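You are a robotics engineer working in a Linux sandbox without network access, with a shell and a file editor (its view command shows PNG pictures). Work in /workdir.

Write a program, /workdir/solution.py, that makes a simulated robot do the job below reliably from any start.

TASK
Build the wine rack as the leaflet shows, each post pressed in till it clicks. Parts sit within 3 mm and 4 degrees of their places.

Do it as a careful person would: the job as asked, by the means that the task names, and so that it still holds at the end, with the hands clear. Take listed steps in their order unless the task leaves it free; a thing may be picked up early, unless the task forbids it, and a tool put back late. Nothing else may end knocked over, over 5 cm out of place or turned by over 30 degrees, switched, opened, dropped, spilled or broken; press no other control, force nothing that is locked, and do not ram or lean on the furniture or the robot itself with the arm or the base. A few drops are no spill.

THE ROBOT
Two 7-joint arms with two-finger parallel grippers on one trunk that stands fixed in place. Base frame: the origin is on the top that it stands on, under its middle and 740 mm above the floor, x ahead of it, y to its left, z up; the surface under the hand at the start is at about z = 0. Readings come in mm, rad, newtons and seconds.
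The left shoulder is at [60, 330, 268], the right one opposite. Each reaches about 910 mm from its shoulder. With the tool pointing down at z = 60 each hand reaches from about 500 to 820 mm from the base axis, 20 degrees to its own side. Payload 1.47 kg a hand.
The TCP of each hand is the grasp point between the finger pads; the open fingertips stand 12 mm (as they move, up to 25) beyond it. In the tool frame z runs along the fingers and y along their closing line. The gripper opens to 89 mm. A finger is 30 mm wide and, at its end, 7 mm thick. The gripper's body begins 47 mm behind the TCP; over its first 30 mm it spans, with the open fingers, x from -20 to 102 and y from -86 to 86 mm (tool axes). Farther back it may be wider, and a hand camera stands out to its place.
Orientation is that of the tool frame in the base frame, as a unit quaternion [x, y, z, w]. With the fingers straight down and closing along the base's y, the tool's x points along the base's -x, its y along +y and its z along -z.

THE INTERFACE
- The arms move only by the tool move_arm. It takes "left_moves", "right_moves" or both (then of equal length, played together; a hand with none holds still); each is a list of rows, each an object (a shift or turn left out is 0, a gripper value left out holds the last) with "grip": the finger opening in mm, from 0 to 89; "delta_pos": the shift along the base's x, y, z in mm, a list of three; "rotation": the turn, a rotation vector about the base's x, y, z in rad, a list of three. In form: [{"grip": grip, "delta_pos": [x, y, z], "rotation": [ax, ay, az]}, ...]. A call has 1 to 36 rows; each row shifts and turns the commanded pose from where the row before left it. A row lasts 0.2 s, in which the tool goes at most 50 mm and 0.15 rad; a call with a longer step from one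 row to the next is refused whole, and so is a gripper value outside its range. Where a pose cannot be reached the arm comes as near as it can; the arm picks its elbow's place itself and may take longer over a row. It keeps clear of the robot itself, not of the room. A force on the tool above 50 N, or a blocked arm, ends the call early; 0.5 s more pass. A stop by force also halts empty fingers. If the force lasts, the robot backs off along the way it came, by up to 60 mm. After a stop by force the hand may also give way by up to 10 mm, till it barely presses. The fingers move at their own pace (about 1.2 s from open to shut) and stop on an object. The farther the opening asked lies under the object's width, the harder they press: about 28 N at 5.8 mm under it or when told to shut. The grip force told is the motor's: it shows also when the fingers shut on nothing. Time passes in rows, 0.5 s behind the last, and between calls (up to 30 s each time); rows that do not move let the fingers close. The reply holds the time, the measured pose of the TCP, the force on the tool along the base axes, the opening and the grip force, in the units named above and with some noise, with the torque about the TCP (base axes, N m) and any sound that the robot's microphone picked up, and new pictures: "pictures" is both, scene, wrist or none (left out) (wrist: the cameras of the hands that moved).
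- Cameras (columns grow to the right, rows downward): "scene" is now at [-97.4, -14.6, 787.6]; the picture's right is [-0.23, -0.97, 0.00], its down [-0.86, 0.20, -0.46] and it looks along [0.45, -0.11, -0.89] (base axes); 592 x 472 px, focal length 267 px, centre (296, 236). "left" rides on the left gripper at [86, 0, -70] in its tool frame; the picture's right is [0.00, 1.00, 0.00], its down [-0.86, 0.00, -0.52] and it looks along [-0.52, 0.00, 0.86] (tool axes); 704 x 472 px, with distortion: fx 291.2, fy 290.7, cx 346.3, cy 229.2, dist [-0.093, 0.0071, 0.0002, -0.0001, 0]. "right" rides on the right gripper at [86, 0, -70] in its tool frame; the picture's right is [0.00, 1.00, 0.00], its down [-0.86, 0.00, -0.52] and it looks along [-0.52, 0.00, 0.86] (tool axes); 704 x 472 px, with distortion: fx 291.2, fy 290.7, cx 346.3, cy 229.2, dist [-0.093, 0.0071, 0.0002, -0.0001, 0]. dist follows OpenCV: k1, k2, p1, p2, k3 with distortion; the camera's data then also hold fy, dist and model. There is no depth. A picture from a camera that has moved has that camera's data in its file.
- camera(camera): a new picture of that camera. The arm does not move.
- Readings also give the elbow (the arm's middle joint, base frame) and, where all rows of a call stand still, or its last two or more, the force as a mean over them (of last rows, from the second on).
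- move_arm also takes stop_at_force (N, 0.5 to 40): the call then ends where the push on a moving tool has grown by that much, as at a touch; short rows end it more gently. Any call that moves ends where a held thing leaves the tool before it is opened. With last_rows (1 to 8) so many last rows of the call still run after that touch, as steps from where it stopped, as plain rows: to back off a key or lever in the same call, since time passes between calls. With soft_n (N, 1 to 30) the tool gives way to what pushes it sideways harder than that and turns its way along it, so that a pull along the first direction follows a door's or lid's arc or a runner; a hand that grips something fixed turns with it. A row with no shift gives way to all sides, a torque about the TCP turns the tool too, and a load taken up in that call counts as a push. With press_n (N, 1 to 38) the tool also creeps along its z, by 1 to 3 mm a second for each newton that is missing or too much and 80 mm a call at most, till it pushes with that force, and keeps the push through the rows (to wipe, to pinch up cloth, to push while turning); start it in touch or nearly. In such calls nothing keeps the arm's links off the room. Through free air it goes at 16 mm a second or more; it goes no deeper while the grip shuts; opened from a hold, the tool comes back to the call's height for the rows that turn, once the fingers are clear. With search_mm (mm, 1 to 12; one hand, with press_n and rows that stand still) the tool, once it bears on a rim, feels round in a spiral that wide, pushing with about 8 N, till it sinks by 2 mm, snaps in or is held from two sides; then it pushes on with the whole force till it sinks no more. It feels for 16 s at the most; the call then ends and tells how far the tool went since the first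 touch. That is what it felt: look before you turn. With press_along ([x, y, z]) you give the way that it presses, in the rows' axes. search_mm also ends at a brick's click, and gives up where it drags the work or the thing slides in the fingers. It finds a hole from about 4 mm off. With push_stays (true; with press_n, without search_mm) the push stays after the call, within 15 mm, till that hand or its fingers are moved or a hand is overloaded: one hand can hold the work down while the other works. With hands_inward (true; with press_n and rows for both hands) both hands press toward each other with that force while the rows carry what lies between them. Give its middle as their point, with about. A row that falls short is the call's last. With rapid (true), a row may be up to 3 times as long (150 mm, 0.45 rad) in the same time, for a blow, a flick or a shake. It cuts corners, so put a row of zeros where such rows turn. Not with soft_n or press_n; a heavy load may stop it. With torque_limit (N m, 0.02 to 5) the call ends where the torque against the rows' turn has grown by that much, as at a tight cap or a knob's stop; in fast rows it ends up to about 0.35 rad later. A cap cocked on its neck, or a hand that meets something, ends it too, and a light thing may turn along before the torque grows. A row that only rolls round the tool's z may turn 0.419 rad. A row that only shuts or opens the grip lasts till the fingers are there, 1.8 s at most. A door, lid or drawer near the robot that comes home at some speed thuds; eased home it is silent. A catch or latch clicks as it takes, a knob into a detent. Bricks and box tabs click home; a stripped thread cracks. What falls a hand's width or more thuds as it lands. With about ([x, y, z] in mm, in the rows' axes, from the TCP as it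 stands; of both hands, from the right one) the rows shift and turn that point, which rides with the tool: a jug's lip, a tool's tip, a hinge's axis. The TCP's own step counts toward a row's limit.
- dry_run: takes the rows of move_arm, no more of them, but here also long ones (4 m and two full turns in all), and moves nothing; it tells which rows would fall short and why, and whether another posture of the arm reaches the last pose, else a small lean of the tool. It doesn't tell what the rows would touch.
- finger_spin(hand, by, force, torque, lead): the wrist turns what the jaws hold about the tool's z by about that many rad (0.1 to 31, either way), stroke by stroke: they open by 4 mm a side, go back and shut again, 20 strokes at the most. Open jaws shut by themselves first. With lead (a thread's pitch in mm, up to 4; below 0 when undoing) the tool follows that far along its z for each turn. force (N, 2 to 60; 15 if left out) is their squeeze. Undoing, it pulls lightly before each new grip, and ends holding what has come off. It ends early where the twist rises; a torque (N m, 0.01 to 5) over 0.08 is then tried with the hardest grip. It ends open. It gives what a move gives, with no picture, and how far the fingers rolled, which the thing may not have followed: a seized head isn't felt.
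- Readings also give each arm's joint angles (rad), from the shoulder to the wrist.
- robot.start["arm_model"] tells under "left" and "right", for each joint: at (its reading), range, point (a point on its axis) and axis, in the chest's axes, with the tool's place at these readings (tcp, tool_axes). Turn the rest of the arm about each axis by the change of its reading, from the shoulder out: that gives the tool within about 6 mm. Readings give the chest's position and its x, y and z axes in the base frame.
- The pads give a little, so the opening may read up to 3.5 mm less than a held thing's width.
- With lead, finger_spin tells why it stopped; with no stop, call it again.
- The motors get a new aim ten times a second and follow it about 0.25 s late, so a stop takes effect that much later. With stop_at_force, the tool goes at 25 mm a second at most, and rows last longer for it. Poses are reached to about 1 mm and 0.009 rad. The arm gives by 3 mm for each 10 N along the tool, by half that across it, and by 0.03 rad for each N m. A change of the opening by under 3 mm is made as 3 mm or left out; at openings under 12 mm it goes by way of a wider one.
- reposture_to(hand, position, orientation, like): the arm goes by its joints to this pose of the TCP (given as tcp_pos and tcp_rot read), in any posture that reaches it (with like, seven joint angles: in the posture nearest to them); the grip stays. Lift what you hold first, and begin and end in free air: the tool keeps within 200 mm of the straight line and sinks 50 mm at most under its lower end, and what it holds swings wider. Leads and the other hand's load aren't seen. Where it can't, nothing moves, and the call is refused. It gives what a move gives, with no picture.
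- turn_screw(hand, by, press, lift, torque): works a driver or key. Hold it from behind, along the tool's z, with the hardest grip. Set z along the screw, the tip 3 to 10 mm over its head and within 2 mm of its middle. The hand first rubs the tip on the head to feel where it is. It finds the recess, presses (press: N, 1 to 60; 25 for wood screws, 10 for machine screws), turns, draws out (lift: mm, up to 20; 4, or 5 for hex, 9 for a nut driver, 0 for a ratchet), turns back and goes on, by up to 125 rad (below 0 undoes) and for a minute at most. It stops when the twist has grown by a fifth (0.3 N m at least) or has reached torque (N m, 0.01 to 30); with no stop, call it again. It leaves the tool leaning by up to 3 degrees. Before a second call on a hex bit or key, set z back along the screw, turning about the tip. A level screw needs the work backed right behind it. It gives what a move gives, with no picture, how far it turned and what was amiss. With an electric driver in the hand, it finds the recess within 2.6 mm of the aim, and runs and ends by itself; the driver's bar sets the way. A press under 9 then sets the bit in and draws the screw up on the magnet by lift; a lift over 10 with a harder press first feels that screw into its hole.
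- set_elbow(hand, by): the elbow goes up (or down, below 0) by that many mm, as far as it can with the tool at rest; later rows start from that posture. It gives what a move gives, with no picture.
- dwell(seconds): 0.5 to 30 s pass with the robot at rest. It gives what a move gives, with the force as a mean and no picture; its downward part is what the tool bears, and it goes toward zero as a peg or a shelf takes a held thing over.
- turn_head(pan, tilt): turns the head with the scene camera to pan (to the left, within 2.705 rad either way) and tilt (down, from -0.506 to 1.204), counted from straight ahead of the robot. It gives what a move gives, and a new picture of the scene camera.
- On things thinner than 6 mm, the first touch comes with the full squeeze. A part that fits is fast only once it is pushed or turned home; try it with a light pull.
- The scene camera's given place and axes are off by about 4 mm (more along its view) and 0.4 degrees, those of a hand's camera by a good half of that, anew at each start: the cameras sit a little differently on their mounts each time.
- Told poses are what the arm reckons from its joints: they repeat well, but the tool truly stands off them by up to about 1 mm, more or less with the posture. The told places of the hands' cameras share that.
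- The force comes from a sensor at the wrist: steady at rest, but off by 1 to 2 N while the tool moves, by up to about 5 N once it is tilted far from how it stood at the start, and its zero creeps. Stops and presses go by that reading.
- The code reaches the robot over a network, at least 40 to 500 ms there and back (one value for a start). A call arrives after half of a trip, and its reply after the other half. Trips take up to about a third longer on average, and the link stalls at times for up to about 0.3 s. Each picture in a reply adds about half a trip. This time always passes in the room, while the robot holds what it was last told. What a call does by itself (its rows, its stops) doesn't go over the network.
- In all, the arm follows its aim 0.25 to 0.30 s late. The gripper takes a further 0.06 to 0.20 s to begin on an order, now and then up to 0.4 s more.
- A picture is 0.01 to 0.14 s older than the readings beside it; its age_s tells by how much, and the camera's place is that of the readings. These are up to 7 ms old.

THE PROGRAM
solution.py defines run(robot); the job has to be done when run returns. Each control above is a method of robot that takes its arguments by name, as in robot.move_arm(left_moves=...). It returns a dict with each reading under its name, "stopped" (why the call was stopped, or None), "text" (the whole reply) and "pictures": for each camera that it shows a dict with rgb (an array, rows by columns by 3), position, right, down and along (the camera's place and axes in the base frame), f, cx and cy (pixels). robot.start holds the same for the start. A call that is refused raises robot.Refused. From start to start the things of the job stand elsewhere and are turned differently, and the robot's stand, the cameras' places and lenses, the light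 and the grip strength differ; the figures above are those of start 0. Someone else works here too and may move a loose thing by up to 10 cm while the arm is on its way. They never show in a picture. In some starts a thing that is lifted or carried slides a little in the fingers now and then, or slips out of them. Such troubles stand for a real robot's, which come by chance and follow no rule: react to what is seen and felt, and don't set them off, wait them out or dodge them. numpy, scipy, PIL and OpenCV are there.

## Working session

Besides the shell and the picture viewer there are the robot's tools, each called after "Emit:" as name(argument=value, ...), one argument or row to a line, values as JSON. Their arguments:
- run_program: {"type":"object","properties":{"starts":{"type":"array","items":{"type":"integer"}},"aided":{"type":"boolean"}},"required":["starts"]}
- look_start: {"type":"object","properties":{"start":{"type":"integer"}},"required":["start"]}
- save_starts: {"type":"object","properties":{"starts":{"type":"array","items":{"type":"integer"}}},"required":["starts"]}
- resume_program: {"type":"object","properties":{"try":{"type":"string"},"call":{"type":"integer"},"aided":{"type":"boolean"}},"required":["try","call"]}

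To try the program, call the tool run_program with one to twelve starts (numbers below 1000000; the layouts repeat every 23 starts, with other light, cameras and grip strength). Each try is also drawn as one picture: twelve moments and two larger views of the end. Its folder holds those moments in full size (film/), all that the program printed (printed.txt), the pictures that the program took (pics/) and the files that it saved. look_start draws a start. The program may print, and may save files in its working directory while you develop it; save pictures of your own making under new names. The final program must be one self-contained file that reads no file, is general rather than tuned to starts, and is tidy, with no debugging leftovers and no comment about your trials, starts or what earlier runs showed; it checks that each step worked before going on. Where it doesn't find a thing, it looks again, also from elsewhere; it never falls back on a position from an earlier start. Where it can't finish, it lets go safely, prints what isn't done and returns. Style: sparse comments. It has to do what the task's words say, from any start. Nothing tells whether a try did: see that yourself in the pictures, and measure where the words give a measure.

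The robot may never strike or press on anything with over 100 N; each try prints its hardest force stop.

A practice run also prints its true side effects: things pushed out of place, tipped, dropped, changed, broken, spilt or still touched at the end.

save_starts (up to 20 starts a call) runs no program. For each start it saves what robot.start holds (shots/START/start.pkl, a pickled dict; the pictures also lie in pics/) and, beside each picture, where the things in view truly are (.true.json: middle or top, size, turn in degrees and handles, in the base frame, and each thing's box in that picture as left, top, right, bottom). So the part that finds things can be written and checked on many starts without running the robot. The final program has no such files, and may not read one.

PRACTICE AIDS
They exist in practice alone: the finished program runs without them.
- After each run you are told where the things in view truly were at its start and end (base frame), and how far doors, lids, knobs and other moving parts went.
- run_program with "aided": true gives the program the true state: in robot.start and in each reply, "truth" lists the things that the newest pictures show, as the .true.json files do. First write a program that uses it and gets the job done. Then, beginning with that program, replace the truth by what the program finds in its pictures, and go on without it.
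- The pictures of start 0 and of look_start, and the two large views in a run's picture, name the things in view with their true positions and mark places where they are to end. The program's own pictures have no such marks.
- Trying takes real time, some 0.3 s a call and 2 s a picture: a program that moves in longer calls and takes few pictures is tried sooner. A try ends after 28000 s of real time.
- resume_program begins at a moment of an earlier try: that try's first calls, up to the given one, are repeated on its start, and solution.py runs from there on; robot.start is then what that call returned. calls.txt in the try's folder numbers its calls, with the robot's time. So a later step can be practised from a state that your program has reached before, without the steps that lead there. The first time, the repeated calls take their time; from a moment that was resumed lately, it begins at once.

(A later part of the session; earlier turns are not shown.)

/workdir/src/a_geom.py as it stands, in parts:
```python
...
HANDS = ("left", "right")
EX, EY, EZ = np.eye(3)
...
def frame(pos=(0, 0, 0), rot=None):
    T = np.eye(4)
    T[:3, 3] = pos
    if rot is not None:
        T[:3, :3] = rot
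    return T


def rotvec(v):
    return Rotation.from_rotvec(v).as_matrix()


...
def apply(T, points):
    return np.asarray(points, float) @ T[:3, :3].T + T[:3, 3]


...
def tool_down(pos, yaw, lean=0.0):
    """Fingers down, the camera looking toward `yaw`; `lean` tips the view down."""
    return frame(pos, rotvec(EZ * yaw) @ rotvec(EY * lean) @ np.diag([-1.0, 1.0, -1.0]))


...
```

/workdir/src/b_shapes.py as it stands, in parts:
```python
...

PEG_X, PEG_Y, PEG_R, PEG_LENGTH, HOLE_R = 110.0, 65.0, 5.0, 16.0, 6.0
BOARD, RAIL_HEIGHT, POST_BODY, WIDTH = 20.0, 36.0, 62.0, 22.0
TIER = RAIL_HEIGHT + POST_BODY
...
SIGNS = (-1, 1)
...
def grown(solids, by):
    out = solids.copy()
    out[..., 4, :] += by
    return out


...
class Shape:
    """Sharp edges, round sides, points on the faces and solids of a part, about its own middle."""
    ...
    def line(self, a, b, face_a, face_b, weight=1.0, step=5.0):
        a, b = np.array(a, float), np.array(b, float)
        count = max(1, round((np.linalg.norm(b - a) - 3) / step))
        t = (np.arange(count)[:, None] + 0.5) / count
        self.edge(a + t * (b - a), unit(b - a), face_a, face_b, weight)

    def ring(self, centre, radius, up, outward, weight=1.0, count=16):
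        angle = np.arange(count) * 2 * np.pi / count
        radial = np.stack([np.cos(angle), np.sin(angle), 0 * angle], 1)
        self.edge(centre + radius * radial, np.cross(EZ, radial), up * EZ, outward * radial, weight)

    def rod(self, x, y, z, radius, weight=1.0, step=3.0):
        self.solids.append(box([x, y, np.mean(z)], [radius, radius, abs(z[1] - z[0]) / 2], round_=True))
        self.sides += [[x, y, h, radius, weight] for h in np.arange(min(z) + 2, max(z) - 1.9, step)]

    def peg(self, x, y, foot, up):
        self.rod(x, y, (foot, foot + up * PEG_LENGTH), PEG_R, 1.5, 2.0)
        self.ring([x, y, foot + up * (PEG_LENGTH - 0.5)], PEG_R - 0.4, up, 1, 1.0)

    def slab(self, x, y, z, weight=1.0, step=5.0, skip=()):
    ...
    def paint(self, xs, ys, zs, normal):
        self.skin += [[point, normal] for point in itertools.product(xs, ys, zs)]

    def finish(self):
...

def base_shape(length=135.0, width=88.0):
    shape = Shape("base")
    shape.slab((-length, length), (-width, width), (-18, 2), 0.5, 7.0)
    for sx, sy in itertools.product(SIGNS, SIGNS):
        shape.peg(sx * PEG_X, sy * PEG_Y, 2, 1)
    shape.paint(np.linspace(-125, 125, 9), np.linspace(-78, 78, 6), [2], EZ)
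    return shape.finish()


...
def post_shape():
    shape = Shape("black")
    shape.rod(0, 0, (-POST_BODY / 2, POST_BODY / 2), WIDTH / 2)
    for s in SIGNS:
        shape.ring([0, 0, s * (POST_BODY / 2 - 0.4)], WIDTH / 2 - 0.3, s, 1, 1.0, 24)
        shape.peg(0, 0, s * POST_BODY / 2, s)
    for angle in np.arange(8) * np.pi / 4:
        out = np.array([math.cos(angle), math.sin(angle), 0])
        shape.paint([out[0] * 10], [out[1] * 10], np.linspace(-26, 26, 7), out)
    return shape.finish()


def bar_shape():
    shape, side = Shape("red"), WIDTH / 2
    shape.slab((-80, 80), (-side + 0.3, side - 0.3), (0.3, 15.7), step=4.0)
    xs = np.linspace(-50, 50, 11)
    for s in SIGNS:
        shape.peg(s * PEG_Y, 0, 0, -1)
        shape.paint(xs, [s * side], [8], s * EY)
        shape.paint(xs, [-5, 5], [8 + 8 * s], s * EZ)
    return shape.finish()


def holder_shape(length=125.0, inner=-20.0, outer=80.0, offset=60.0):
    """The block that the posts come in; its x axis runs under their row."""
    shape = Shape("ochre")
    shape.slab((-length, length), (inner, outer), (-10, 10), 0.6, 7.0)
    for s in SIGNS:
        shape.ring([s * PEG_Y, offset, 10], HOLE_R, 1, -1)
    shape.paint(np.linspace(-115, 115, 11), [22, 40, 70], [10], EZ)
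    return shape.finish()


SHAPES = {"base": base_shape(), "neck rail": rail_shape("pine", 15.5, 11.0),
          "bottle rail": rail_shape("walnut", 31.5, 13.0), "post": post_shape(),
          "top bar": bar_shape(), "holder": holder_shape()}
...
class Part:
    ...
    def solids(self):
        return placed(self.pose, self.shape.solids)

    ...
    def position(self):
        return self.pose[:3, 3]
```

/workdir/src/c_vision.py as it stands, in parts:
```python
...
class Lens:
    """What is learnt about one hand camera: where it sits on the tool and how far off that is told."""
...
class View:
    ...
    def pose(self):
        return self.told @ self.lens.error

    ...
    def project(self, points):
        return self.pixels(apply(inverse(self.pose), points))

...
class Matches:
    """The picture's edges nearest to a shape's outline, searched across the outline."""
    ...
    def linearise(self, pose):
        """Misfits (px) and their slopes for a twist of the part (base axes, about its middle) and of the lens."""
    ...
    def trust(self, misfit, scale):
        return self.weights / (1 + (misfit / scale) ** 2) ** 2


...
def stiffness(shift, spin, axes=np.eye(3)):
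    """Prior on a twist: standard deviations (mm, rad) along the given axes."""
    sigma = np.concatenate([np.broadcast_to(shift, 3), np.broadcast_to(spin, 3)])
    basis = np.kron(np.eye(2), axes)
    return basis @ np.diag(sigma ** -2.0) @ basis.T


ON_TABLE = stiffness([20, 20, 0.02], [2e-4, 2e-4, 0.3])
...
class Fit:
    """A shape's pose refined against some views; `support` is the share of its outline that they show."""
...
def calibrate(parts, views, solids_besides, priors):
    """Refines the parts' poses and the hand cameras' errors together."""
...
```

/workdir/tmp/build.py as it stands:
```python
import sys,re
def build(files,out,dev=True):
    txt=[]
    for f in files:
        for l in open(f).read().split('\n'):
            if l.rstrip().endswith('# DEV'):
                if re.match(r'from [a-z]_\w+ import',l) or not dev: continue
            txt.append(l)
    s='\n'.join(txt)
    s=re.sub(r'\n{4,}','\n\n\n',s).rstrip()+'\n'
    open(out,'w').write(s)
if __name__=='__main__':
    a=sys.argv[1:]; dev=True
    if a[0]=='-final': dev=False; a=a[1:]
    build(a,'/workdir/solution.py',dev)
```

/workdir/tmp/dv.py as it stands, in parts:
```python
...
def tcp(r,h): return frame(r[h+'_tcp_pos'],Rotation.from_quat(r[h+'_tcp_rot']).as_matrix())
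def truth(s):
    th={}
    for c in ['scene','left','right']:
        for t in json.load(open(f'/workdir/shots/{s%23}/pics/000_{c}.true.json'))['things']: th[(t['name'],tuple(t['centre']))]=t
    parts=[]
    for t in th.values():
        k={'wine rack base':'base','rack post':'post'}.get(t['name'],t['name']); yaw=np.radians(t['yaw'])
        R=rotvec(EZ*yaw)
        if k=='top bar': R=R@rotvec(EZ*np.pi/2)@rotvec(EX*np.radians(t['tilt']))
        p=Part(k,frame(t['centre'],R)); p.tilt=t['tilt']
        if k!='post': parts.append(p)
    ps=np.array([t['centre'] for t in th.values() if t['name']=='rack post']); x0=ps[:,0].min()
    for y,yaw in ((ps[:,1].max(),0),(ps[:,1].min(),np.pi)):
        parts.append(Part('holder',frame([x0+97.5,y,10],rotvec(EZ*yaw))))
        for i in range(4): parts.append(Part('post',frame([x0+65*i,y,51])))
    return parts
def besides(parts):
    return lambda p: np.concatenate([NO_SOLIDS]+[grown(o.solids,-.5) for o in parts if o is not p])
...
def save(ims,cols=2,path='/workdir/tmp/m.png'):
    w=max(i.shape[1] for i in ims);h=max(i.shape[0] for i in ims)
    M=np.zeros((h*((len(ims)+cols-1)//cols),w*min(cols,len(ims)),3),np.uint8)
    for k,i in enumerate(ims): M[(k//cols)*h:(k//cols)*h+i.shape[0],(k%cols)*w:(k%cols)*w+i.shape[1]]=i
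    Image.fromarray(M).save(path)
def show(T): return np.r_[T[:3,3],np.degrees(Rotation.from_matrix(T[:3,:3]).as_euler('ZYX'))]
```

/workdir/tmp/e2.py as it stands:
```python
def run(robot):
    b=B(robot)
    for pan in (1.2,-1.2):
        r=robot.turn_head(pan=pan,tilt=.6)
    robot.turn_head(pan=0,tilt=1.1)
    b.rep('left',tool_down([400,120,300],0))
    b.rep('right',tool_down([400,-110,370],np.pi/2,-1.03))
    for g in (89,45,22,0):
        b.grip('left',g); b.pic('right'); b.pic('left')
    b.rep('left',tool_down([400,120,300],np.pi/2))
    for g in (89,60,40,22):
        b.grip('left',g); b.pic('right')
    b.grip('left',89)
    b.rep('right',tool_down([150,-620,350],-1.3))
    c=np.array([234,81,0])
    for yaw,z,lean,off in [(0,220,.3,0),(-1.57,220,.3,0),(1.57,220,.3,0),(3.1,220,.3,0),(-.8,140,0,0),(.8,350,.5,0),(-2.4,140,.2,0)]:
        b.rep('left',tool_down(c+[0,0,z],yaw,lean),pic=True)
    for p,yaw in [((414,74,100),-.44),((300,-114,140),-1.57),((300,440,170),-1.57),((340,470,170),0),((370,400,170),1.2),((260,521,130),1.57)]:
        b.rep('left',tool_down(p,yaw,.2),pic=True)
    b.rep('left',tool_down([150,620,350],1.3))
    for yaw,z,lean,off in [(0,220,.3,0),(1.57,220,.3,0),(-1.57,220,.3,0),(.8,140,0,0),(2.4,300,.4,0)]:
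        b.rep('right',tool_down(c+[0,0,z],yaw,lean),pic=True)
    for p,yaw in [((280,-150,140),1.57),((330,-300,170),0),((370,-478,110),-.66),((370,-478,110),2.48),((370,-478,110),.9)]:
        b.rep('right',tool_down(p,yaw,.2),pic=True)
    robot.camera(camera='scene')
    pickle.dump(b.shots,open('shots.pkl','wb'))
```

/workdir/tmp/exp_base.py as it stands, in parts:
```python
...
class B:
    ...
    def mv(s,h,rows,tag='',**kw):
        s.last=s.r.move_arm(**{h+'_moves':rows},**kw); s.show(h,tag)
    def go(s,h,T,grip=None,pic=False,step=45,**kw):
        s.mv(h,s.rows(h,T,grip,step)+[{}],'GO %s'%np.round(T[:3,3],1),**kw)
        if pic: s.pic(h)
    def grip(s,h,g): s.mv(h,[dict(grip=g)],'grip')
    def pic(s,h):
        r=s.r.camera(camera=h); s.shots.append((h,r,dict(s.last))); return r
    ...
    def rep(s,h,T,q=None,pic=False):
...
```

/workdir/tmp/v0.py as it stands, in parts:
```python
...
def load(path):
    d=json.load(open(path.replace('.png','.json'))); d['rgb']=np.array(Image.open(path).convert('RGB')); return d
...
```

View /workdir/tmp/m.png

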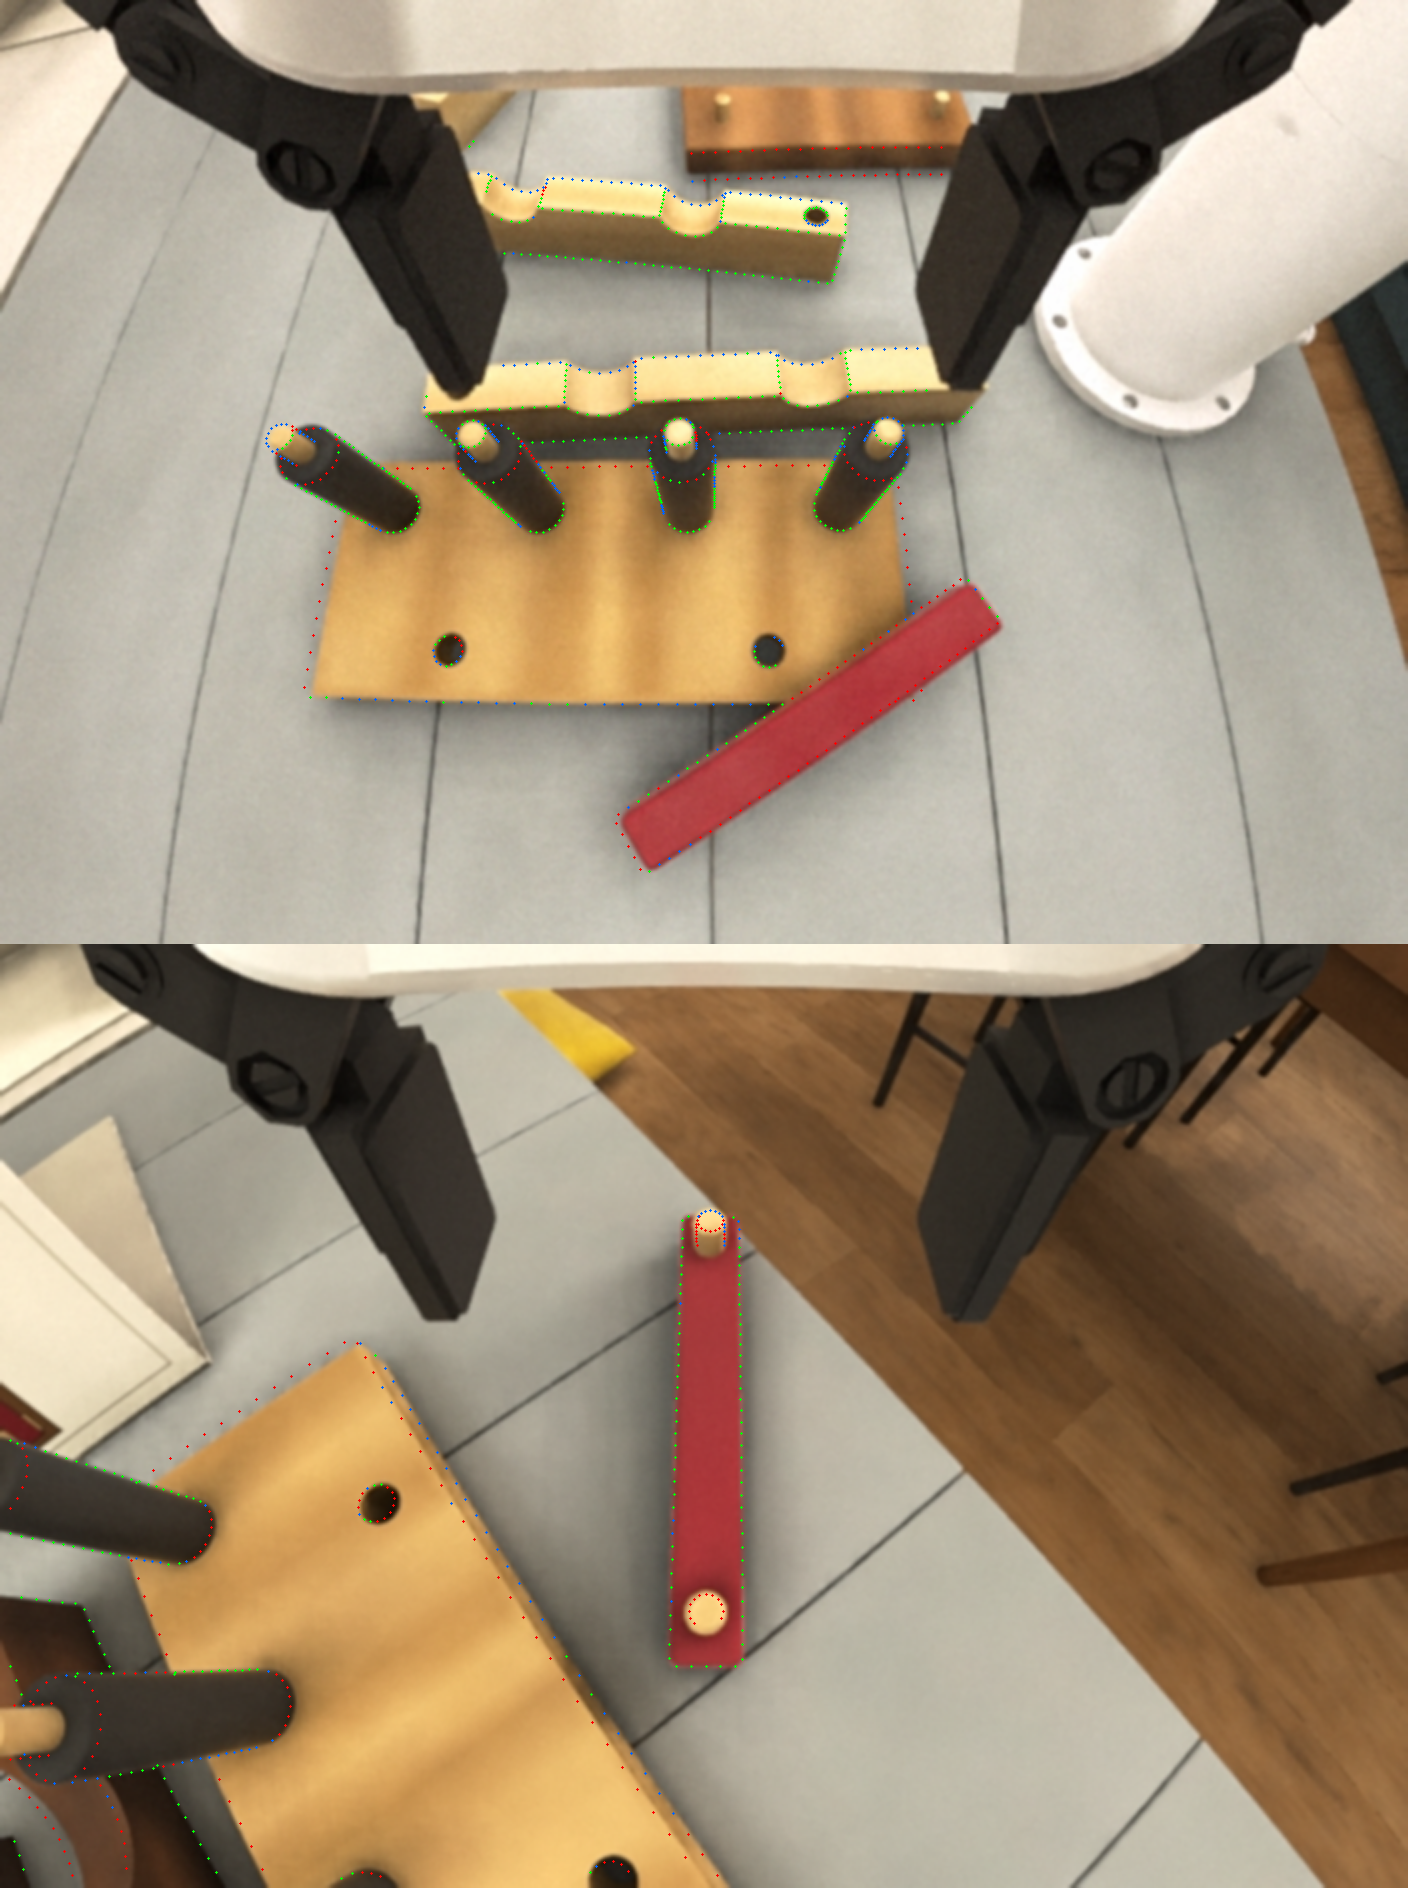

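```bash
cd /workdir/tmp; cat > a.py <<'E'
from dv import *
L,V,pp=pickle.load(open('/workdir/tmp/cal5.pkl','rb'))
parts=[Part(*x) for x in pp]
def score(shape,ps):
    s=n=0
    for p in ps:
        for v in V:
            if np.linalg.norm(v.pose[:3,3]-p.position)>330: continue
            m=Matches(v,shape,p.pose,besides(parts)(p),2.0)
            if len(m.points): s+=m.trust(m.linearise(p.pose)[0],1.0).sum(); n+=m.expected.sum()
    return s/max(n,1)
def scan(name,kind,build,vals,ps=None):
    ps=ps or [p for p in parts if p.kind==kind and not (kind=='top bar' and p.position[1]>0)]
    r=[]
    for v in vals:
        sh=Shape('x'); build(sh,v); sh.paint([0],[0],[0],EZ)
        if not sh.edges: sh.ring([0,0,-1000],1,1,1)
        sh.solids=list(sh.solids)+[b for b in grown(SHAPES[kind].solids,-1.2)]
        r.append(score(sh.finish(),ps))
    r=np.array(r); i=np.clip(r.argmax(),1,len(r)-2); d=vals[1]-vals[0]
    print(name,'%.2f'%(vals[i]+d*.5*(r[i-1]-r[i+1])/(r[i-1]-2*r[i]+r[i+1])),r)
A=np.arange
scan('post r','post',lambda s,v:s.rod(0,0,(-25,25),v),A(10,12.1,.4))
scan('post peg r','post',lambda s,v:s.rod(0,0,(32,45),v,step=1),A(4.3,6.5,.3))
scan('post top','post',lambda s,v:s.ring([0,0,v],10.7,1,1),A(27,33,.7))
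scan('post bottom','post',lambda s,v:s.ring([0,0,v],10.9,-1,1),A(-33,-27,.7))
for r in (4.2,4.6,5,5.4): scan('post peg top %.1f'%r,'post',lambda s,v:s.ring([0,0,v],r,1,1),A(43,49,.7))
scan('base peg r','base',lambda s,v:[s.rod(a*110,b*65,(3,16),v,step=1) for a in SIGNS for b in SIGNS],A(4.3,6.5,.3))
scan('base peg y','base',lambda s,v:[s.rod(a*110,b*v,(3,16),5.2,step=1) for a in SIGNS for b in SIGNS],A(63.5,66.6,.5))
scan('base peg x','base',lambda s,v:[s.rod(a*v,b*65,(3,16),5.2,step=1) for a in SIGNS for b in SIGNS],A(108.5,111.6,.5))
scan('base peg top','base',lambda s,v:[s.ring([a*110,b*65,v],4.8,1,1) for a in SIGNS for b in SIGNS],A(14,20,.7))
scan('base x','base',lambda s,v:s.slab((-v,v),(-87.5,87.5),(-18,1.5),skip=[(0,0),(0,1)]),A(133,136.1,.5))
scan('base y','base',lambda s,v:s.slab((-134.5,134.5),(-v,v),(-18,1.5),skip=[(1,0),(1,1)]),A(86,89.1,.5))
scan('base top','base',lambda s,v:s.slab((-134.5,134.5),(-87.5,87.5),(-18,v),skip=[(0,0),(1,0)]),A(-1,3.1,.5))
scan('bar peg r','top bar',lambda s,v:[s.rod(a*65,0,(-14,-2),v,step=1) for a in SIGNS],A(4.3,6.5,.3))
scan('bar peg x','top bar',lambda s,v:[s.ring([a*v,0,-15.5],5.3,-1,1) for a in SIGNS],A(63.5,66.6,.5))
scan('bar peg top','top bar',lambda s,v:[s.ring([a*65,0,v],5.3,-1,1) for a in SIGNS],A(-19,-13,.7))
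scan('bar face','top bar',lambda s,v:s.slab((-79.7,79.7),(-10.7,10.7),(v,16),skip=[(0,1),(1,1)]),A(-3,4.1,.7))
scan('bar w','top bar',lambda s,v:s.slab((-79.7,79.7),(-v,v),(0,16),skip=[(1,0),(1,1)]),A(9.5,12,.4))
for k in ('neck rail','bottle rail'):
    scan(k+' hole r',k,lambda s,v:[s.ring([a*110,0,18],v,1,-1) for a in SIGNS],A(5,7,.3))
    scan(k+' hole x',k,lambda s,v:[s.ring([a*v,0,18],6,1,-1) for a in SIGNS],A(108.5,111.6,.5))
    n=15.5 if k[0]=='n' else 31.5
    scan(k+' inner',k,lambda s,v:[s.line([a*v,-11,18],[a*v,11,18],EZ,EZ,step=1) for a in SIGNS],A(-2,2.1,.5)+47-n)
    scan(k+' outer',k,lambda s,v:[s.line([a*v,-11,18],[a*v,11,18],EZ,EZ,step=1) for a in SIGNS],A(-2,2.1,.5)+47+n)
    scan(k+' depth',k,lambda s,v:[s.line([a*47-4,b*11,18-v],[a*47+4,b*11,18-v],EY*b,EZ,step=1) for a in SIGNS for b in SIGNS],A(8,17,.7))
scan('holder x','holder',lambda s,v:s.slab((-v,v),(-22,80),(-10,10),skip=[(0,0),(0,1)]),A(120,126,.7))
scan('holder in','holder',lambda s,v:s.line((-120,v,10),(120,v,10),EZ,EZ),A(-26,-18,.7))
scan('holder out','holder',lambda s,v:s.line((-120,v,10),(120,v,10),EZ,EZ),A(76,84,.7))
scan('holder hole r','holder',lambda s,v:[s.ring([a*65,60,10],v,1,-1) for a in SIGNS],A(5,8,.3))
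E
python3 a.py
```

```text
post r 10.71 [0.25 0.54 0.65 0.38 0.16 0.07]
post peg r 4.36 [0.55 0.5  0.27 0.11 0.06 0.04 0.05 0.06]
post top 28.21 [0.19 0.2  0.22 0.23 0.25 0.28 0.32 0.41 0.51]
post bottom -30.66 [0.   0.   0.   0.66 0.54 0.42 0.34 0.29 0.25]
post peg top 4.2 45.82 [0.26 0.31 0.39 0.54 0.66 0.56 0.33 0.21 0.16]
post peg top 4.6 45.71 [0.33 0.36 0.42 0.54 0.61 0.49 0.31 0.2  0.15]
post peg top 5.0 44.98 [0.3  0.3  0.34 0.35 0.32 0.33 0.32 0.24 0.21]
post peg top 5.4 47.89 [0.25 0.25 0.24 0.19 0.14 0.17 0.24 0.27 0.24]
base peg r 1.56 [0.62 0.47 0.3  0.19 0.13 0.09 0.07 0.07]
base peg y 66.34 [0.31 0.28 0.22 0.19 0.25 0.33 0.35]
base peg x 112.09 [0.27 0.27 0.22 0.19 0.21 0.27 0.31]
base peg top 16.21 [0.38 0.43 0.49 0.52 0.5  0.48 0.43 0.37 0.31]
base x 135.03 [0.05 0.11 0.26 0.59 0.82 0.64 0.37]
base y 87.84 [0.06 0.16 0.4  0.67 0.72 0.51 0.26]
base top 2.65 [0.23 0.28 0.34 0.42 0.52 0.65 0.78 0.87 0.85]
bar peg r 5.83 [0.09 0.16 0.28 0.43 0.58 0.66 0.61 0.46]
bar peg x 64.68 [0.33 0.47 0.56 0.55 0.45 0.37 0.26]
bar peg top -14.96 [0.23 0.25 0.27 0.3  0.41 0.55 0.58 0.5  0.38]
bar face 0.34 [0.5  0.54 0.59 0.67 0.74 0.76 0.71 0.62 0.52 0.45 0.4 ]
bar w 10.65 [0.18 0.35 0.56 0.69 0.48 0.22 0.1 ]
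neck rail hole r 5.75 [0.41 0.61 0.8  0.8  0.6  0.35 0.19]
neck rail hole x 110.02 [0.31 0.45 0.64 0.75 0.65 0.48 0.33]
neck rail inner 31.94 [0.   0.02 0.07 0.2  0.51 0.69 0.39 0.16 0.09]
neck rail outer 62.16 [0.07 0.14 0.36 0.71 0.63 0.28 0.11 0.04 0.02]
neck rail depth 10.70 [0.13 0.24 0.42 0.68 0.8  0.59 0.39 0.25 0.16 0.11 0.08 0.06 0.05]
bottle rail hole r 5.80 [0.34 0.56 0.79 0.84 0.61 0.35 0.19]
bottle rail hole x 110.11 [0.25 0.37 0.57 0.78 0.7  0.48 0.32]
bottle rail inner 15.08 [0.03 0.11 0.36 0.68 0.51 0.2  0.1  0.08 0.09]
bottle rail outer 79.04 [0.05 0.04 0.07 0.15 0.42 0.76 0.52 0.19 0.06]
bottle rail depth 15.82 [0.04 0.04 0.04 0.05 0.05 0.07 0.1  0.14 0.23 0.37 0.62 0.85 0.74]
holder x 121.98 [0.21 0.38 0.38 0.49 0.27 0.11 0.06 0.05 0.08]
holder in -23.09 [0.06 0.04 0.13 0.26 0.55 0.4  0.12 0.11 0.11 0.1  0.05 0.04]
holder out 79.41 [0.02 0.03 0.08 0.15 0.29 0.38 0.23 0.19 0.18 0.27 0.13 0.1 ]
holder hole r 6.53 [0.23 0.25 0.28 0.31 0.33 0.35 0.34 0.32 0.29 0.25]
```

```bash
cd /workdir/tmp; sed -n '1,/^A=np.arange/p' a.py > scanlib.py; cat > a.py <<'E'
from scanlib import *
import b_shapes
for k in SHAPES: 
    s=SHAPES[k]; m=(s.solids[:,5,0]>0)&(s.solids[:,4,0]<6); s.solids[m,4,:2]=3.5; s.solids[m,4,2]-=1
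scan('post peg r','post',lambda s,v:s.rod(0,0,(32,45),v,step=1),A(3.4,5.5,.3))
scan('post top','post',lambda s,v:s.ring([0,0,v],10.6,1,1),A(29,36,.7))
scan('base peg r','base',lambda s,v:[s.rod(a*110,b*65,(3,16),v,step=1) for a in SIGNS for b in SIGNS],A(3.4,5.5,.3))
scan('base peg y','base',lambda s,v:[s.rod(a*110,b*v,(3,16),4.3,step=1) for a in SIGNS for b in SIGNS],A(63.5,66.6,.5))
scan('base peg x','base',lambda s,v:[s.rod(a*v,b*65,(3,16),4.3,step=1) for a in SIGNS for b in SIGNS],A(108.5,111.6,.5))
for r in (3.4,3.8,4.2): scan('base peg top','base',lambda s,v:[s.ring([a*110,b*65,v],r,1,1) for a in SIGNS for b in SIGNS],A(14,20,.7))
scan('base top','base',lambda s,v:s.slab((-134.8,134.8),(-87.8,87.8),(-18,v),skip=[(0,0),(1,0)]),A(1,6.1,.5))
scan('base foot','base',lambda s,v:[s.ring([a*110,b*65,v],4.3,1,1) for a in SIGNS for b in SIGNS],A(0,6,.7))
for r in (4.4,4.8,5.2,5.6): scan('bar peg top','top bar',lambda s,v:[s.ring([a*65,0,v],r,-1,1) for a in SIGNS],A(-18,-12,.7))
scan('bar foot','top bar',lambda s,v:[s.ring([a*65,0,v],5.7,-1,1) for a in SIGNS],A(-4,3,.7))
def crop(v,P,n=32,k=6):
    u=v.project(np.array([P],float))[0]; im=np.clip(v.image,0,255).astype(np.uint8)
    return cv2.resize(cv2.getRectSubPix(im,(2*n,2*n),tuple(u.astype(float))),None,fx=k,fy=k,interpolation=cv2.INTER_CUBIC)[::-1,::-1]
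import v0
P='/workdir/runs/004_start1/pics/'
ims=[]
for f,(x,y) in [('007_left',(345,210)),('023_left',(355,215)),('029_right',(425,195)),('029_right',(247,395))]:
    im=np.array(Image.open(P+f+'.png').rotate(180)); ims.append(cv2.resize(im[y-25:y+25,x-25:x+25],None,fx=7,fy=7,interpolation=cv2.INTER_CUBIC))
save(ims,4)
E
python3 a.py
```

```text
post peg r 4.38 [0.09 0.19 0.38 0.55 0.5  0.27 0.11 0.06]
post top 33.02 [0.2  0.22 0.24 0.27 0.35 0.46 0.49 0.4  0.3  0.24]
base peg r 4.05 [0.46 0.58 0.65 0.62 0.47 0.3  0.19 0.13]
base peg y 64.98 [0.3  0.41 0.54 0.62 0.52 0.37 0.24]
base peg x 110.15 [0.35 0.43 0.52 0.62 0.59 0.49 0.4 ]
base peg top 18.01 [0.31 0.37 0.42 0.41 0.42 0.46 0.48 0.43 0.36]
base peg top 16.97 [0.33 0.42 0.53 0.64 0.69 0.67 0.57 0.45 0.35]
base peg top 16.74 [0.36 0.46 0.59 0.75 0.83 0.72 0.56 0.43 0.33]
base top 2.05 [0.68 0.78 0.83 0.8  0.66 0.53 0.41 0.32 0.26 0.21 0.17]
base foot 4.39 [0.2  0.21 0.24 0.29 0.34 0.42 0.48 0.46 0.4 ]
bar peg top -16.77 [0.18 0.27 0.31 0.21 0.1  0.1  0.14 0.19 0.18]
bar peg top -16.08 [0.17 0.23 0.32 0.36 0.25 0.22 0.25 0.24 0.17]
bar peg top -15.08 [0.24 0.26 0.33 0.45 0.51 0.48 0.4  0.3  0.21]
bar peg top -14.73 [0.3  0.32 0.39 0.52 0.71 0.75 0.59 0.45 0.36]
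bar foot -2.24 [0.33 0.41 0.51 0.51 0.41 0.31 0.26 0.23 0.22 0.21]
```

View /workdir/tmp/m.png

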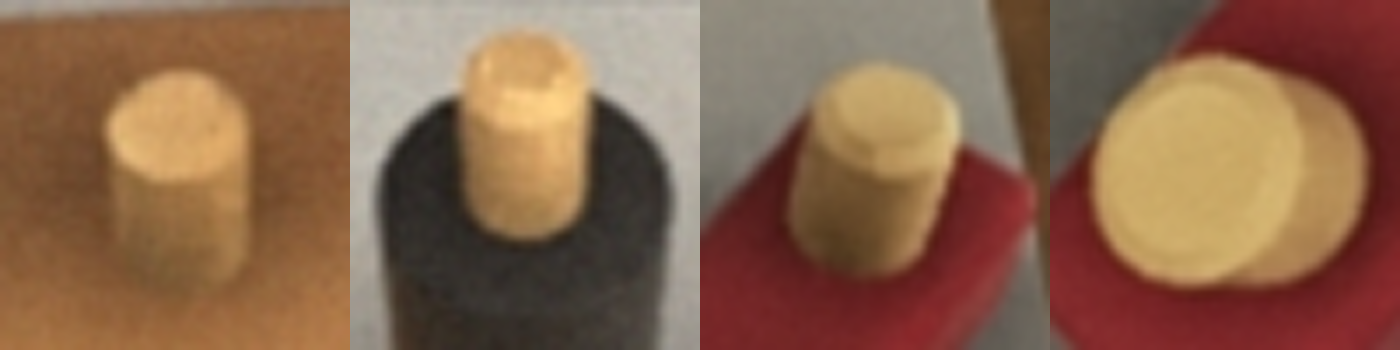

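```bash
cd /workdir; python3 - <<'E'
import re
s=open('src/b_shapes.py').read()
s=s.replace('''PEG_X, PEG_Y, PEG_R, PEG_LENGTH, HOLE_R = 110.0, 65.0, 5.0, 16.0, 6.0
BOARD, RAIL_HEIGHT, POST_BODY, WIDTH = 20.0, 36.0, 62.0, 22.0''','''PEG_X, PEG_Y, PEG_LENGTH = 110.0, 65.0, 14.0
THIN_PEG, THICK_PEG, HOLE_R = 4.3, 5.7, 5.85
BOARD, RAIL_HEIGHT, POST_BODY, WIDTH = 22.0, 36.0, 66.0, 22.0''')
s=s.replace('''    def peg(self, x, y, foot, up):
        self.rod(x, y, (foot, foot + up * PEG_LENGTH), PEG_R, 1.5, 2.0)
        self.ring([x, y, foot + up * (PEG_LENGTH - 0.5)], PEG_R - 0.4, up, 1, 1.0)
''','''    def peg(self, x, y, foot, up, radius):
        self.rod(x, y, (foot, foot + up * (PEG_LENGTH - 0.5)), radius, 1.5, 2.0)
        self.ring([x, y, foot + up * (PEG_LENGTH - 1.2)], radius - 0.1, up, 1)
''')
s=s.replace('''def base_shape(length=135.0, width=88.0):''','def base_shape():')
s=s.replace('''(-length, length), (-width, width), (-18, 2), 0.5, 7.0)''','''(-134.6, 134.6), (-87.6, 87.6), (-17.6, 3.2), 0.5, 7.0)''')
s=s.replace('shape.peg(sx * PEG_X, sy * PEG_Y, 2, 1)','shape.peg(sx * PEG_X, sy * PEG_Y, 4, 1, THIN_PEG)').replace('np.linspace(-78, 78, 6), [2], EZ','np.linspace(-78, 78, 6), [4], EZ')
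s=s.replace('shape.peg(0, 0, s * POST_BODY / 2, s)','shape.peg(0, 0, s * POST_BODY / 2, s, THIN_PEG if s > 0 else THICK_PEG)')
s=s.replace('shape.rod(0, 0, (-POST_BODY / 2, POST_BODY / 2), WIDTH / 2)','shape.rod(0, 0, (-POST_BODY / 2, POST_BODY / 2), WIDTH / 2 - 0.2)')
s=s.replace('shape.slab((-80, 80), (-side + 0.3, side - 0.3), (0.3, 15.7), step=4.0)','shape.slab((-79.6, 79.6), (-side + 0.4, side - 0.4), (-1.4, 15.4), step=4.0)')
s=s.replace('shape.peg(s * PEG_Y, 0, 0, -1)','shape.peg(s * PEG_Y, 0, -2, -1, THICK_PEG)').replace('[s * side], [8], s * EY','[s * side], [7], s * EY').replace('[8 + 8 * s]','[7 + 9 * s]')
s=s.replace('def holder_shape(length=125.0, inner=-20.0, outer=80.0, offset=60.0):','def holder_shape():')
s=s.replace('shape.slab((-length, length), (inner, outer), (-10, 10), 0.6, 7.0)','shape.slab((-122.5, 122.5), (-24, 80), (-9, 9), 0.6, 7.0)').replace('[s * PEG_Y, offset, 10], HOLE_R','[s * PEG_Y, 60, 9], 6.5').replace('[22, 40, 70], [10]','[22, 40, 70], [9]')
s=s.replace('"pine", 15.5, 11.0','"pine", 15.1, 10.8').replace('"walnut", 31.5, 13.0','"walnut", 32.0, 16.0')
open('src/b_shapes.py','w').write(s)
E
sed -i 's/x0+97.5,y,10/x0+97.5,y,9/' tmp/dv.py
cat > tmp/a.py <<'E'
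from dv import *
S=pickle.load(open('/workdir/runs/005_start1/shots.pkl','rb'))[12:]
L={h:Lens() for h in HANDS}
V=[View(r['pictures'][h],L[h],tcp(l,h),l[h+'_gripper_width']) for h,r,l in S]
parts=truth(1)
use=[p for p in parts if p.kind not in('holder',) and not(p.kind=='top bar' and p.tilt==5)]
calibrate(use,V,besides(parts),[ON_TABLE]*len(use))
for h in HANDS: print(h,show(L[h].error),show(L[h].mount@L[h].error))
for p in parts:
    f=Fit(p.shape,p.pose,V,besides(parts)(p),stiffness(5,.05),reach=(2,1,1)); print(p.kind,show(p.pose),'free',show(f.pose),'%.2f'%f.support)
pickle.dump((L,V,[(p.kind,p.pose) for p in parts]),open('/workdir/tmp/cal5.pkl','wb'))
from scanlib import *
scan('holder x','holder',lambda s,v:s.slab((-v,v),(-24,80),(-9,9),skip=[(0,0),(0,1)]),A(120,126,.7))
scan('holder in','holder',lambda s,v:s.line((-120,v,9),(120,v,9),EZ,EZ),A(-27,-20,.7))
scan('holder out','holder',lambda s,v:s.line((-120,v,9),(120,v,9),EZ,EZ),A(76,86,.7))
scan('holder hole r','holder',lambda s,v:[s.ring([a*65,60,9],v,1,-1) for a in SIGNS],A(5,8,.3))
E
cd tmp; python3 a.py; cd ..
cat > tmp/e3.py <<'E'
def run(robot):
    b=B(robot)
    base=frame([233.97,80.65,0],rotvec(EZ*np.radians(93.35)))
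    def pick(h,p,yaw,z):
        b.rep(h,tool_down([p[0],p[1],200],yaw)); b.go(h,tool_down([p[0],p[1],z+70],yaw),grip=42)
        b.go(h,tool_down([p[0],p[1],z],yaw),step=20); b.grip(h,0); b.pic(h)
        b.go(h,tool_down([p[0],p[1],z+30],yaw),step=8); b.go(h,tool_down([p[0],p[1],220],yaw)); b.pic(h)
    def over(h,xy,yaw,z):
        p=apply(base,[xy[0],xy[1],0]); b.rep(h,tool_down([p[0],p[1],220],yaw))
        b.go(h,tool_down([p[0],p[1],z],yaw),step=25); b.go(h,tool_down([p[0],p[1],z],yaw)); b.pic(h); return p
    def leave(h,p,yaw):
        b.grip(h,42); b.go(h,tool_down([p[0],p[1],220],yaw)); b.pic(h)
    for h,p,yaw,y,yaw2 in [('left',(414.2,73.25),np.radians(-115.32),-65,np.radians(93.35-180)),('right',(241.5,-114.15),np.radians(-.7),65,np.radians(93.35))]:
        b.rep('left' if h=='right' else 'right',tool_down([300,450*(1 if h=='right' else -1),300],0))
        pick(h,p,yaw,31); p=over(h,(0,y),yaw2,53+22)
        b.mv(h,[dict(delta_pos=[0,0,-3])]*9,'down',stop_at_force=6)
        b.mv(h,[{}]*6,'press',press_n=15)
        leave(h,p,yaw2)
    b.rep('right',tool_down([300,-450,300],0))
    for x,xy,mode in [(440,(110,-65),0),(375,(-110,-65),1),(310,(110,66.5),2),(245,(-110,67.5),3)]:
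        h='left'; pick(h,(x-.2,434.6),0,60); p=over(h,xy,0,58+42+20)
        if mode==0:
            for i in range(12): b.mv(h,[dict(delta_pos=[0,0,-2]),{},{}],'step')
        elif mode==1:
            b.mv(h,[dict(delta_pos=[0,0,-3])]*8,'down',stop_at_force=6)
            b.mv(h,[{}]*8,'press20',press_n=20)
            b.mv(h,[{}]*8,'press35',press_n=35)
        else:
            b.mv(h,[dict(delta_pos=[0,0,-3])]*8,'down',stop_at_force=6)
            b.mv(h,[{}]*8,'search',press_n=35,search_mm=4)
        b.pic(h); leave(h,p,0)
    pickle.dump(b.shots,open('shots.pkl','wb'))
E
python3 tmp/build.py src/a_geom.py src/d_kin.py tmp/exp_base.py tmp/e3.py
```

```text
left [-1.26  0.92 -4.18  0.23 -0.09 -0.24] [ 87.46  -0.42 -73.65  90.22   0.03 -31.37]
right [-2.54 -0.98 -0.92 -0.15 -0.13  0.03] [ 86.63  -1.36 -69.67  89.92  -0.22 -31.06]
base [234.01  80.6   17.97  93.29  -0.     0.  ] free [234.01  80.62  17.44  93.29   0.04   0.03] 0.86
neck rail [ 414.1    73.26   18.   -115.31    0.      0.  ] free [ 414.09   73.26   18.08 -115.3     0.02    0.24] 0.92
bottle rail [ 241.53 -114.2    18.01  179.31    0.      0.  ] free [ 241.53 -114.2    18.08  179.31   -0.      0.26] 0.93
neck rail [355.36 271.24  18.    -7.44   0.     0.  ] free [355.37 271.25  18.    -7.43   0.02   0.04] 0.92
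bottle rail [ 272.64 -182.02   18.02   -0.68   -0.     -0.  ] free [ 272.63 -181.98   18.18   -0.67   -0.02   -0.09] 0.92
neck rail [301.61 378.97  17.98   2.5    0.01   0.  ] free [301.65 379.02  17.78   2.52   0.11   0.07] 0.92
bottle rail [ 329.38 -254.94   18.02    5.41    0.     -0.  ] free [ 329.37 -254.93   18.17    5.4     0.07   -0.28] 0.90
top bar [261. 521.  19.  32.   0.   5.] free [260.99 521.25  19.88  31.58   2.08  -0.68] 0.73
top bar [ 369.47 -478.36   16.    142.      0.    180.  ] free [ 369.49 -478.37   15.75  142.      0.    179.78] 0.81
holder [342.5 435.    9.    0.    0.    0. ] free [342.14 435.     8.85  -0.15  -0.01  -0.37] 0.87
post [244.82 434.63  51.     2.9    0.    -0.  ] free [244.84 434.49  51.19   2.92   0.13  -0.3 ] 0.89
post [309.79 434.74  51.    -0.88   0.    -0.  ] free [309.77 434.73  50.82  -0.93   0.1   -0.07] 0.89
post [374.8  434.68  51.     1.93   0.    -0.  ] free [374.83 434.71  50.71   1.72  -0.02   0.02] 0.88
post [439.78 434.61  51.     5.8   -0.     0.  ] free [439.87 434.66  50.83   5.78  -0.12   0.1 ] 0.88
holder [ 342.5 -315.     9.   180.     0.     0. ] free [ 342.3  -315.94    9.59 -179.98   -0.13   -0.2 ] 0.88
post [ 244.71 -315.76   51.     -1.89   -0.     -0.  ] free [ 244.77 -315.84   51.31   -1.87   -0.11   -0.51] 0.86
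post [ 309.91 -315.52   51.     -4.98    0.     -0.  ] free [ 309.84 -315.47   51.77   -5.01   -0.15   -0.23] 0.87
post [ 374.84 -315.46   51.     -5.15   -0.     -0.  ] free [ 374.83 -315.52   51.22   -5.19   -0.01   -0.26] 0.86
post [ 439.83 -315.5    51.     10.16    0.     -0.  ] free [ 439.82 -315.49   51.05   10.2     0.04   -0.18] 0.88
holder x 122.58 [0.04 0.12 0.27 0.56 0.65 0.28 0.09 0.04 0.05]
holder in -23.08 [0.07 0.05 0.03 0.06 0.23 0.55 0.59 0.3  0.08 0.03]
holder out 80.59 [0.01 0.01 0.01 0.05 0.2  0.49 0.47 0.49 0.14 0.04 0.04 0.09 0.19 0.1  0.08]
holder hole r 6.41 [0.13 0.24 0.39 0.54 0.63 0.64 0.6  0.48 0.3  0.16]
```

Emit:
run_program(
  starts=[1],
  aided=true,
)

```text
start 1: the program ran to its end; ended at 186 s after 120 calls; force stops 0; side effects: none; picture: runs/006_start1/film.png
truly, at the start (base frame, mm): wine rack base middle [234.0, 81.0, 18.0], turned 93.0 degrees; neck rail middle [414.0, 74.0, 18.0], turned -115.0 degrees; bottle rail middle [242.0, -114.0, 18.0], turned 179.0 degrees; neck rail middle [356.0, 272.0, 18.0], turned -8.0 degrees; bottle rail middle [273.0, -181.0, 18.0], turned -1.0 degrees; neck rail middle [302.0, 379.0, 18.0], turned 3.0 degrees; bottle rail middle [329.0, -254.0, 18.0], turned 5.0 degrees; top bar middle [261.0, 521.0, 19.0], turned -58.0 degrees; top bar middle [370.0, -478.0, 16.0], turned 52.0 degrees; rack post middle [245.0, 435.0, 51.0], turned -90.0 degrees; rack post middle [310.0, 435.0, 51.0], turned -90.0 degrees; rack post middle [245.0, -315.0, 51.0], turned -90.0 degrees; rack post middle [310.0, -315.0, 51.0], turned -90.0 degrees; rack post middle [375.0, 435.0, 51.0], turned -90.0 degrees; rack post middle [440.0, 435.0, 51.0], turned -90.0 degrees; rack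 post middle [375.0, -315.0, 51.0], turned -90.0 degrees
truly, at the end (base frame, mm): wine rack base middle [234.0, 81.0, 18.0], turned 93.0 degrees; neck rail middle [299.0, 84.0, 40.0], turned -87.0 degrees; bottle rail middle [169.0, 77.0, 40.0], turned -87.0 degrees; neck rail middle [355.0, 271.0, 18.0], turned -7.0 degrees; bottle rail middle [273.0, -181.0, 18.0], turned -1.0 degrees; neck rail middle [302.0, 380.0, 18.0], turned 2.0 degrees; bottle rail middle [329.0, -254.0, 18.0], turned 5.0 degrees; top bar middle [261.0, 521.0, 19.0], turned -58.0 degrees; top bar middle [370.0, -478.0, 16.0], turned 52.0 degrees; rack post middle [142.0, 284.0, 11.0], turned -178.0 degrees; rack post middle [239.0, 330.0, 21.0], turned -55.0 degrees; rack post middle [245.0, -315.0, 51.0], turned -90.0 degrees; rack post middle [310.0, -315.0, 51.0], turned -90.0 degrees; rack post middle [306.0, -26.0, 91.0], turned -90.0 degrees; rack post middle [291.0, 344.0, 11.0], turned 89.0 degrees; rack post middle [375.0, -315.0, 51.0], turned -90.0 degrees
.0, -0.1] M [0.0, -0.03, 0.0] w 41.4 0.1 None 152.7 ["left hand out of reach, approached as far as the arm can: row 1 (row 1: the arm would meet the robot's body; short by 42.0 mm and 0.0 rad)"]
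REP [245. 435. 200.] left [244.5, 435.3, 199.7] [0.0, 1.0, -0.001, 0.003] F [-0.1, 0.1, -0.2] M [-0.01, -0.02, -0.01] w 41.4 0.1 None 154.1 []
    want [ 1.297  0.694 -2.269  2.509 -2.584 -1.185 -1.334] got [ 1.285  0.702 -2.271  2.513 -2.574 -1.189 -1.353] 1.1
GO [244.8 434.6 130. ] left [246.1, 433.8, 130.6] [0.0, 1.0, 0.002, -0.003] F [0.1, -0.1, 0.0] M [0.01, 0.02, 0.0] w 41.4 0.0 None 155.3 []
GO [244.8 434.6  60. ] left [244.3, 435.0, 60.3] [0.001, 1.0, 0.001, 0.001] F [-0.1, 0.1, 0.0] M [-0.02, -0.02, 0.0] w 41.4 0.0 None 157.0 []
grip left [244.2, 434.8, 60.2] [0.001, 1.0, 0.001, 0.001] F [0.0, 0.1, 0.3] M [-0.04, 0.01, 0.0] w 22.0 28.0 None 158.4 []
GO [244.8 434.6  90. ] left [245.0, 434.9, 90.2] [0.001, 1.0, 0.001, 0.001] F [0.0, -0.1, -0.1] M [0.02, 0.0, -0.01] w 22.0 28.2 None 160.2 []
GO [244.8 434.6 220. ] left [244.9, 434.7, 219.8] [0.0, 1.0, -0.003, -0.002] F [-0.1, -0.2, -0.3] M [0.02, -0.01, -0.01] w 22.0 28.3 None 161.7 []
REFUSED left [173. -33. 220.] [ 1.676 -0.311 -0.377  2.36  -0.128  1.075 -1.764] it found no way there; nothing moved
GO [173.  -33.1 120. ] left [234.9, 368.9, 205.8] [0.0, 1.0, -0.003, -0.002] F [-0.1, -0.1, -0.1] M [0.0, -0.01, 0.0] w 22.0 27.6 None 163.2 ["left hand out of reach, approached as far as the arm can: row 3 (row 3: the arm would meet the robot's body; short by 5.0 mm and 0.0 rad)"]
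GO [173.  -33.1 120. ] left [234.8, 369.0, 205.5] [0.0, 1.0, -0.003, -0.002] F [-0.2, 0.1, -0.1] M [-0.01, -0.03, 0.0] w 22.0 27.8 None 164.0 ["left hand out of reach, approached as far as the arm can: row 1 (row 1: the arm would meet the robot's body; short by 42.0 mm and 0.0 rad)"]
down left [234.5, 368.9, 193.6] [0.0, 1.0, -0.003, -0.002] F [-0.1, 0.1, -0.2] M [-0.02, -0.02, 0.0] w 22.0 27.0 None 166.2 ["left hand out of reach, approached as far as the arm can: row 5 (row 5: the arm would meet the robot's body; short by 3.0 mm and 0.0 rad)"]
search left [234.8, 368.5, 113.7] [-0.003, 1.0, -0.003, -0.002] F [-0.1, -0.1, -0.1] M [0.01, -0.02, 0.0] w 22.0 28.0 None 180.4 []
grip left [234.9, 368.5, 113.6] [-0.003, 1.0, -0.003, -0.002] F [-0.1, 0.0, 0.1] M [0.0, -0.02, 0.0] w 41.4 0.1 None 182.0 []
GO [173.  -33.1 220. ] left [172.4, -33.3, 219.0] [0.002, 1.0, 0.001, 0.0] F [0.0, 0.0, 0.0] M [-0.01, 0.0, 0.0] w 41.4 0.0 None 185.9 []
```

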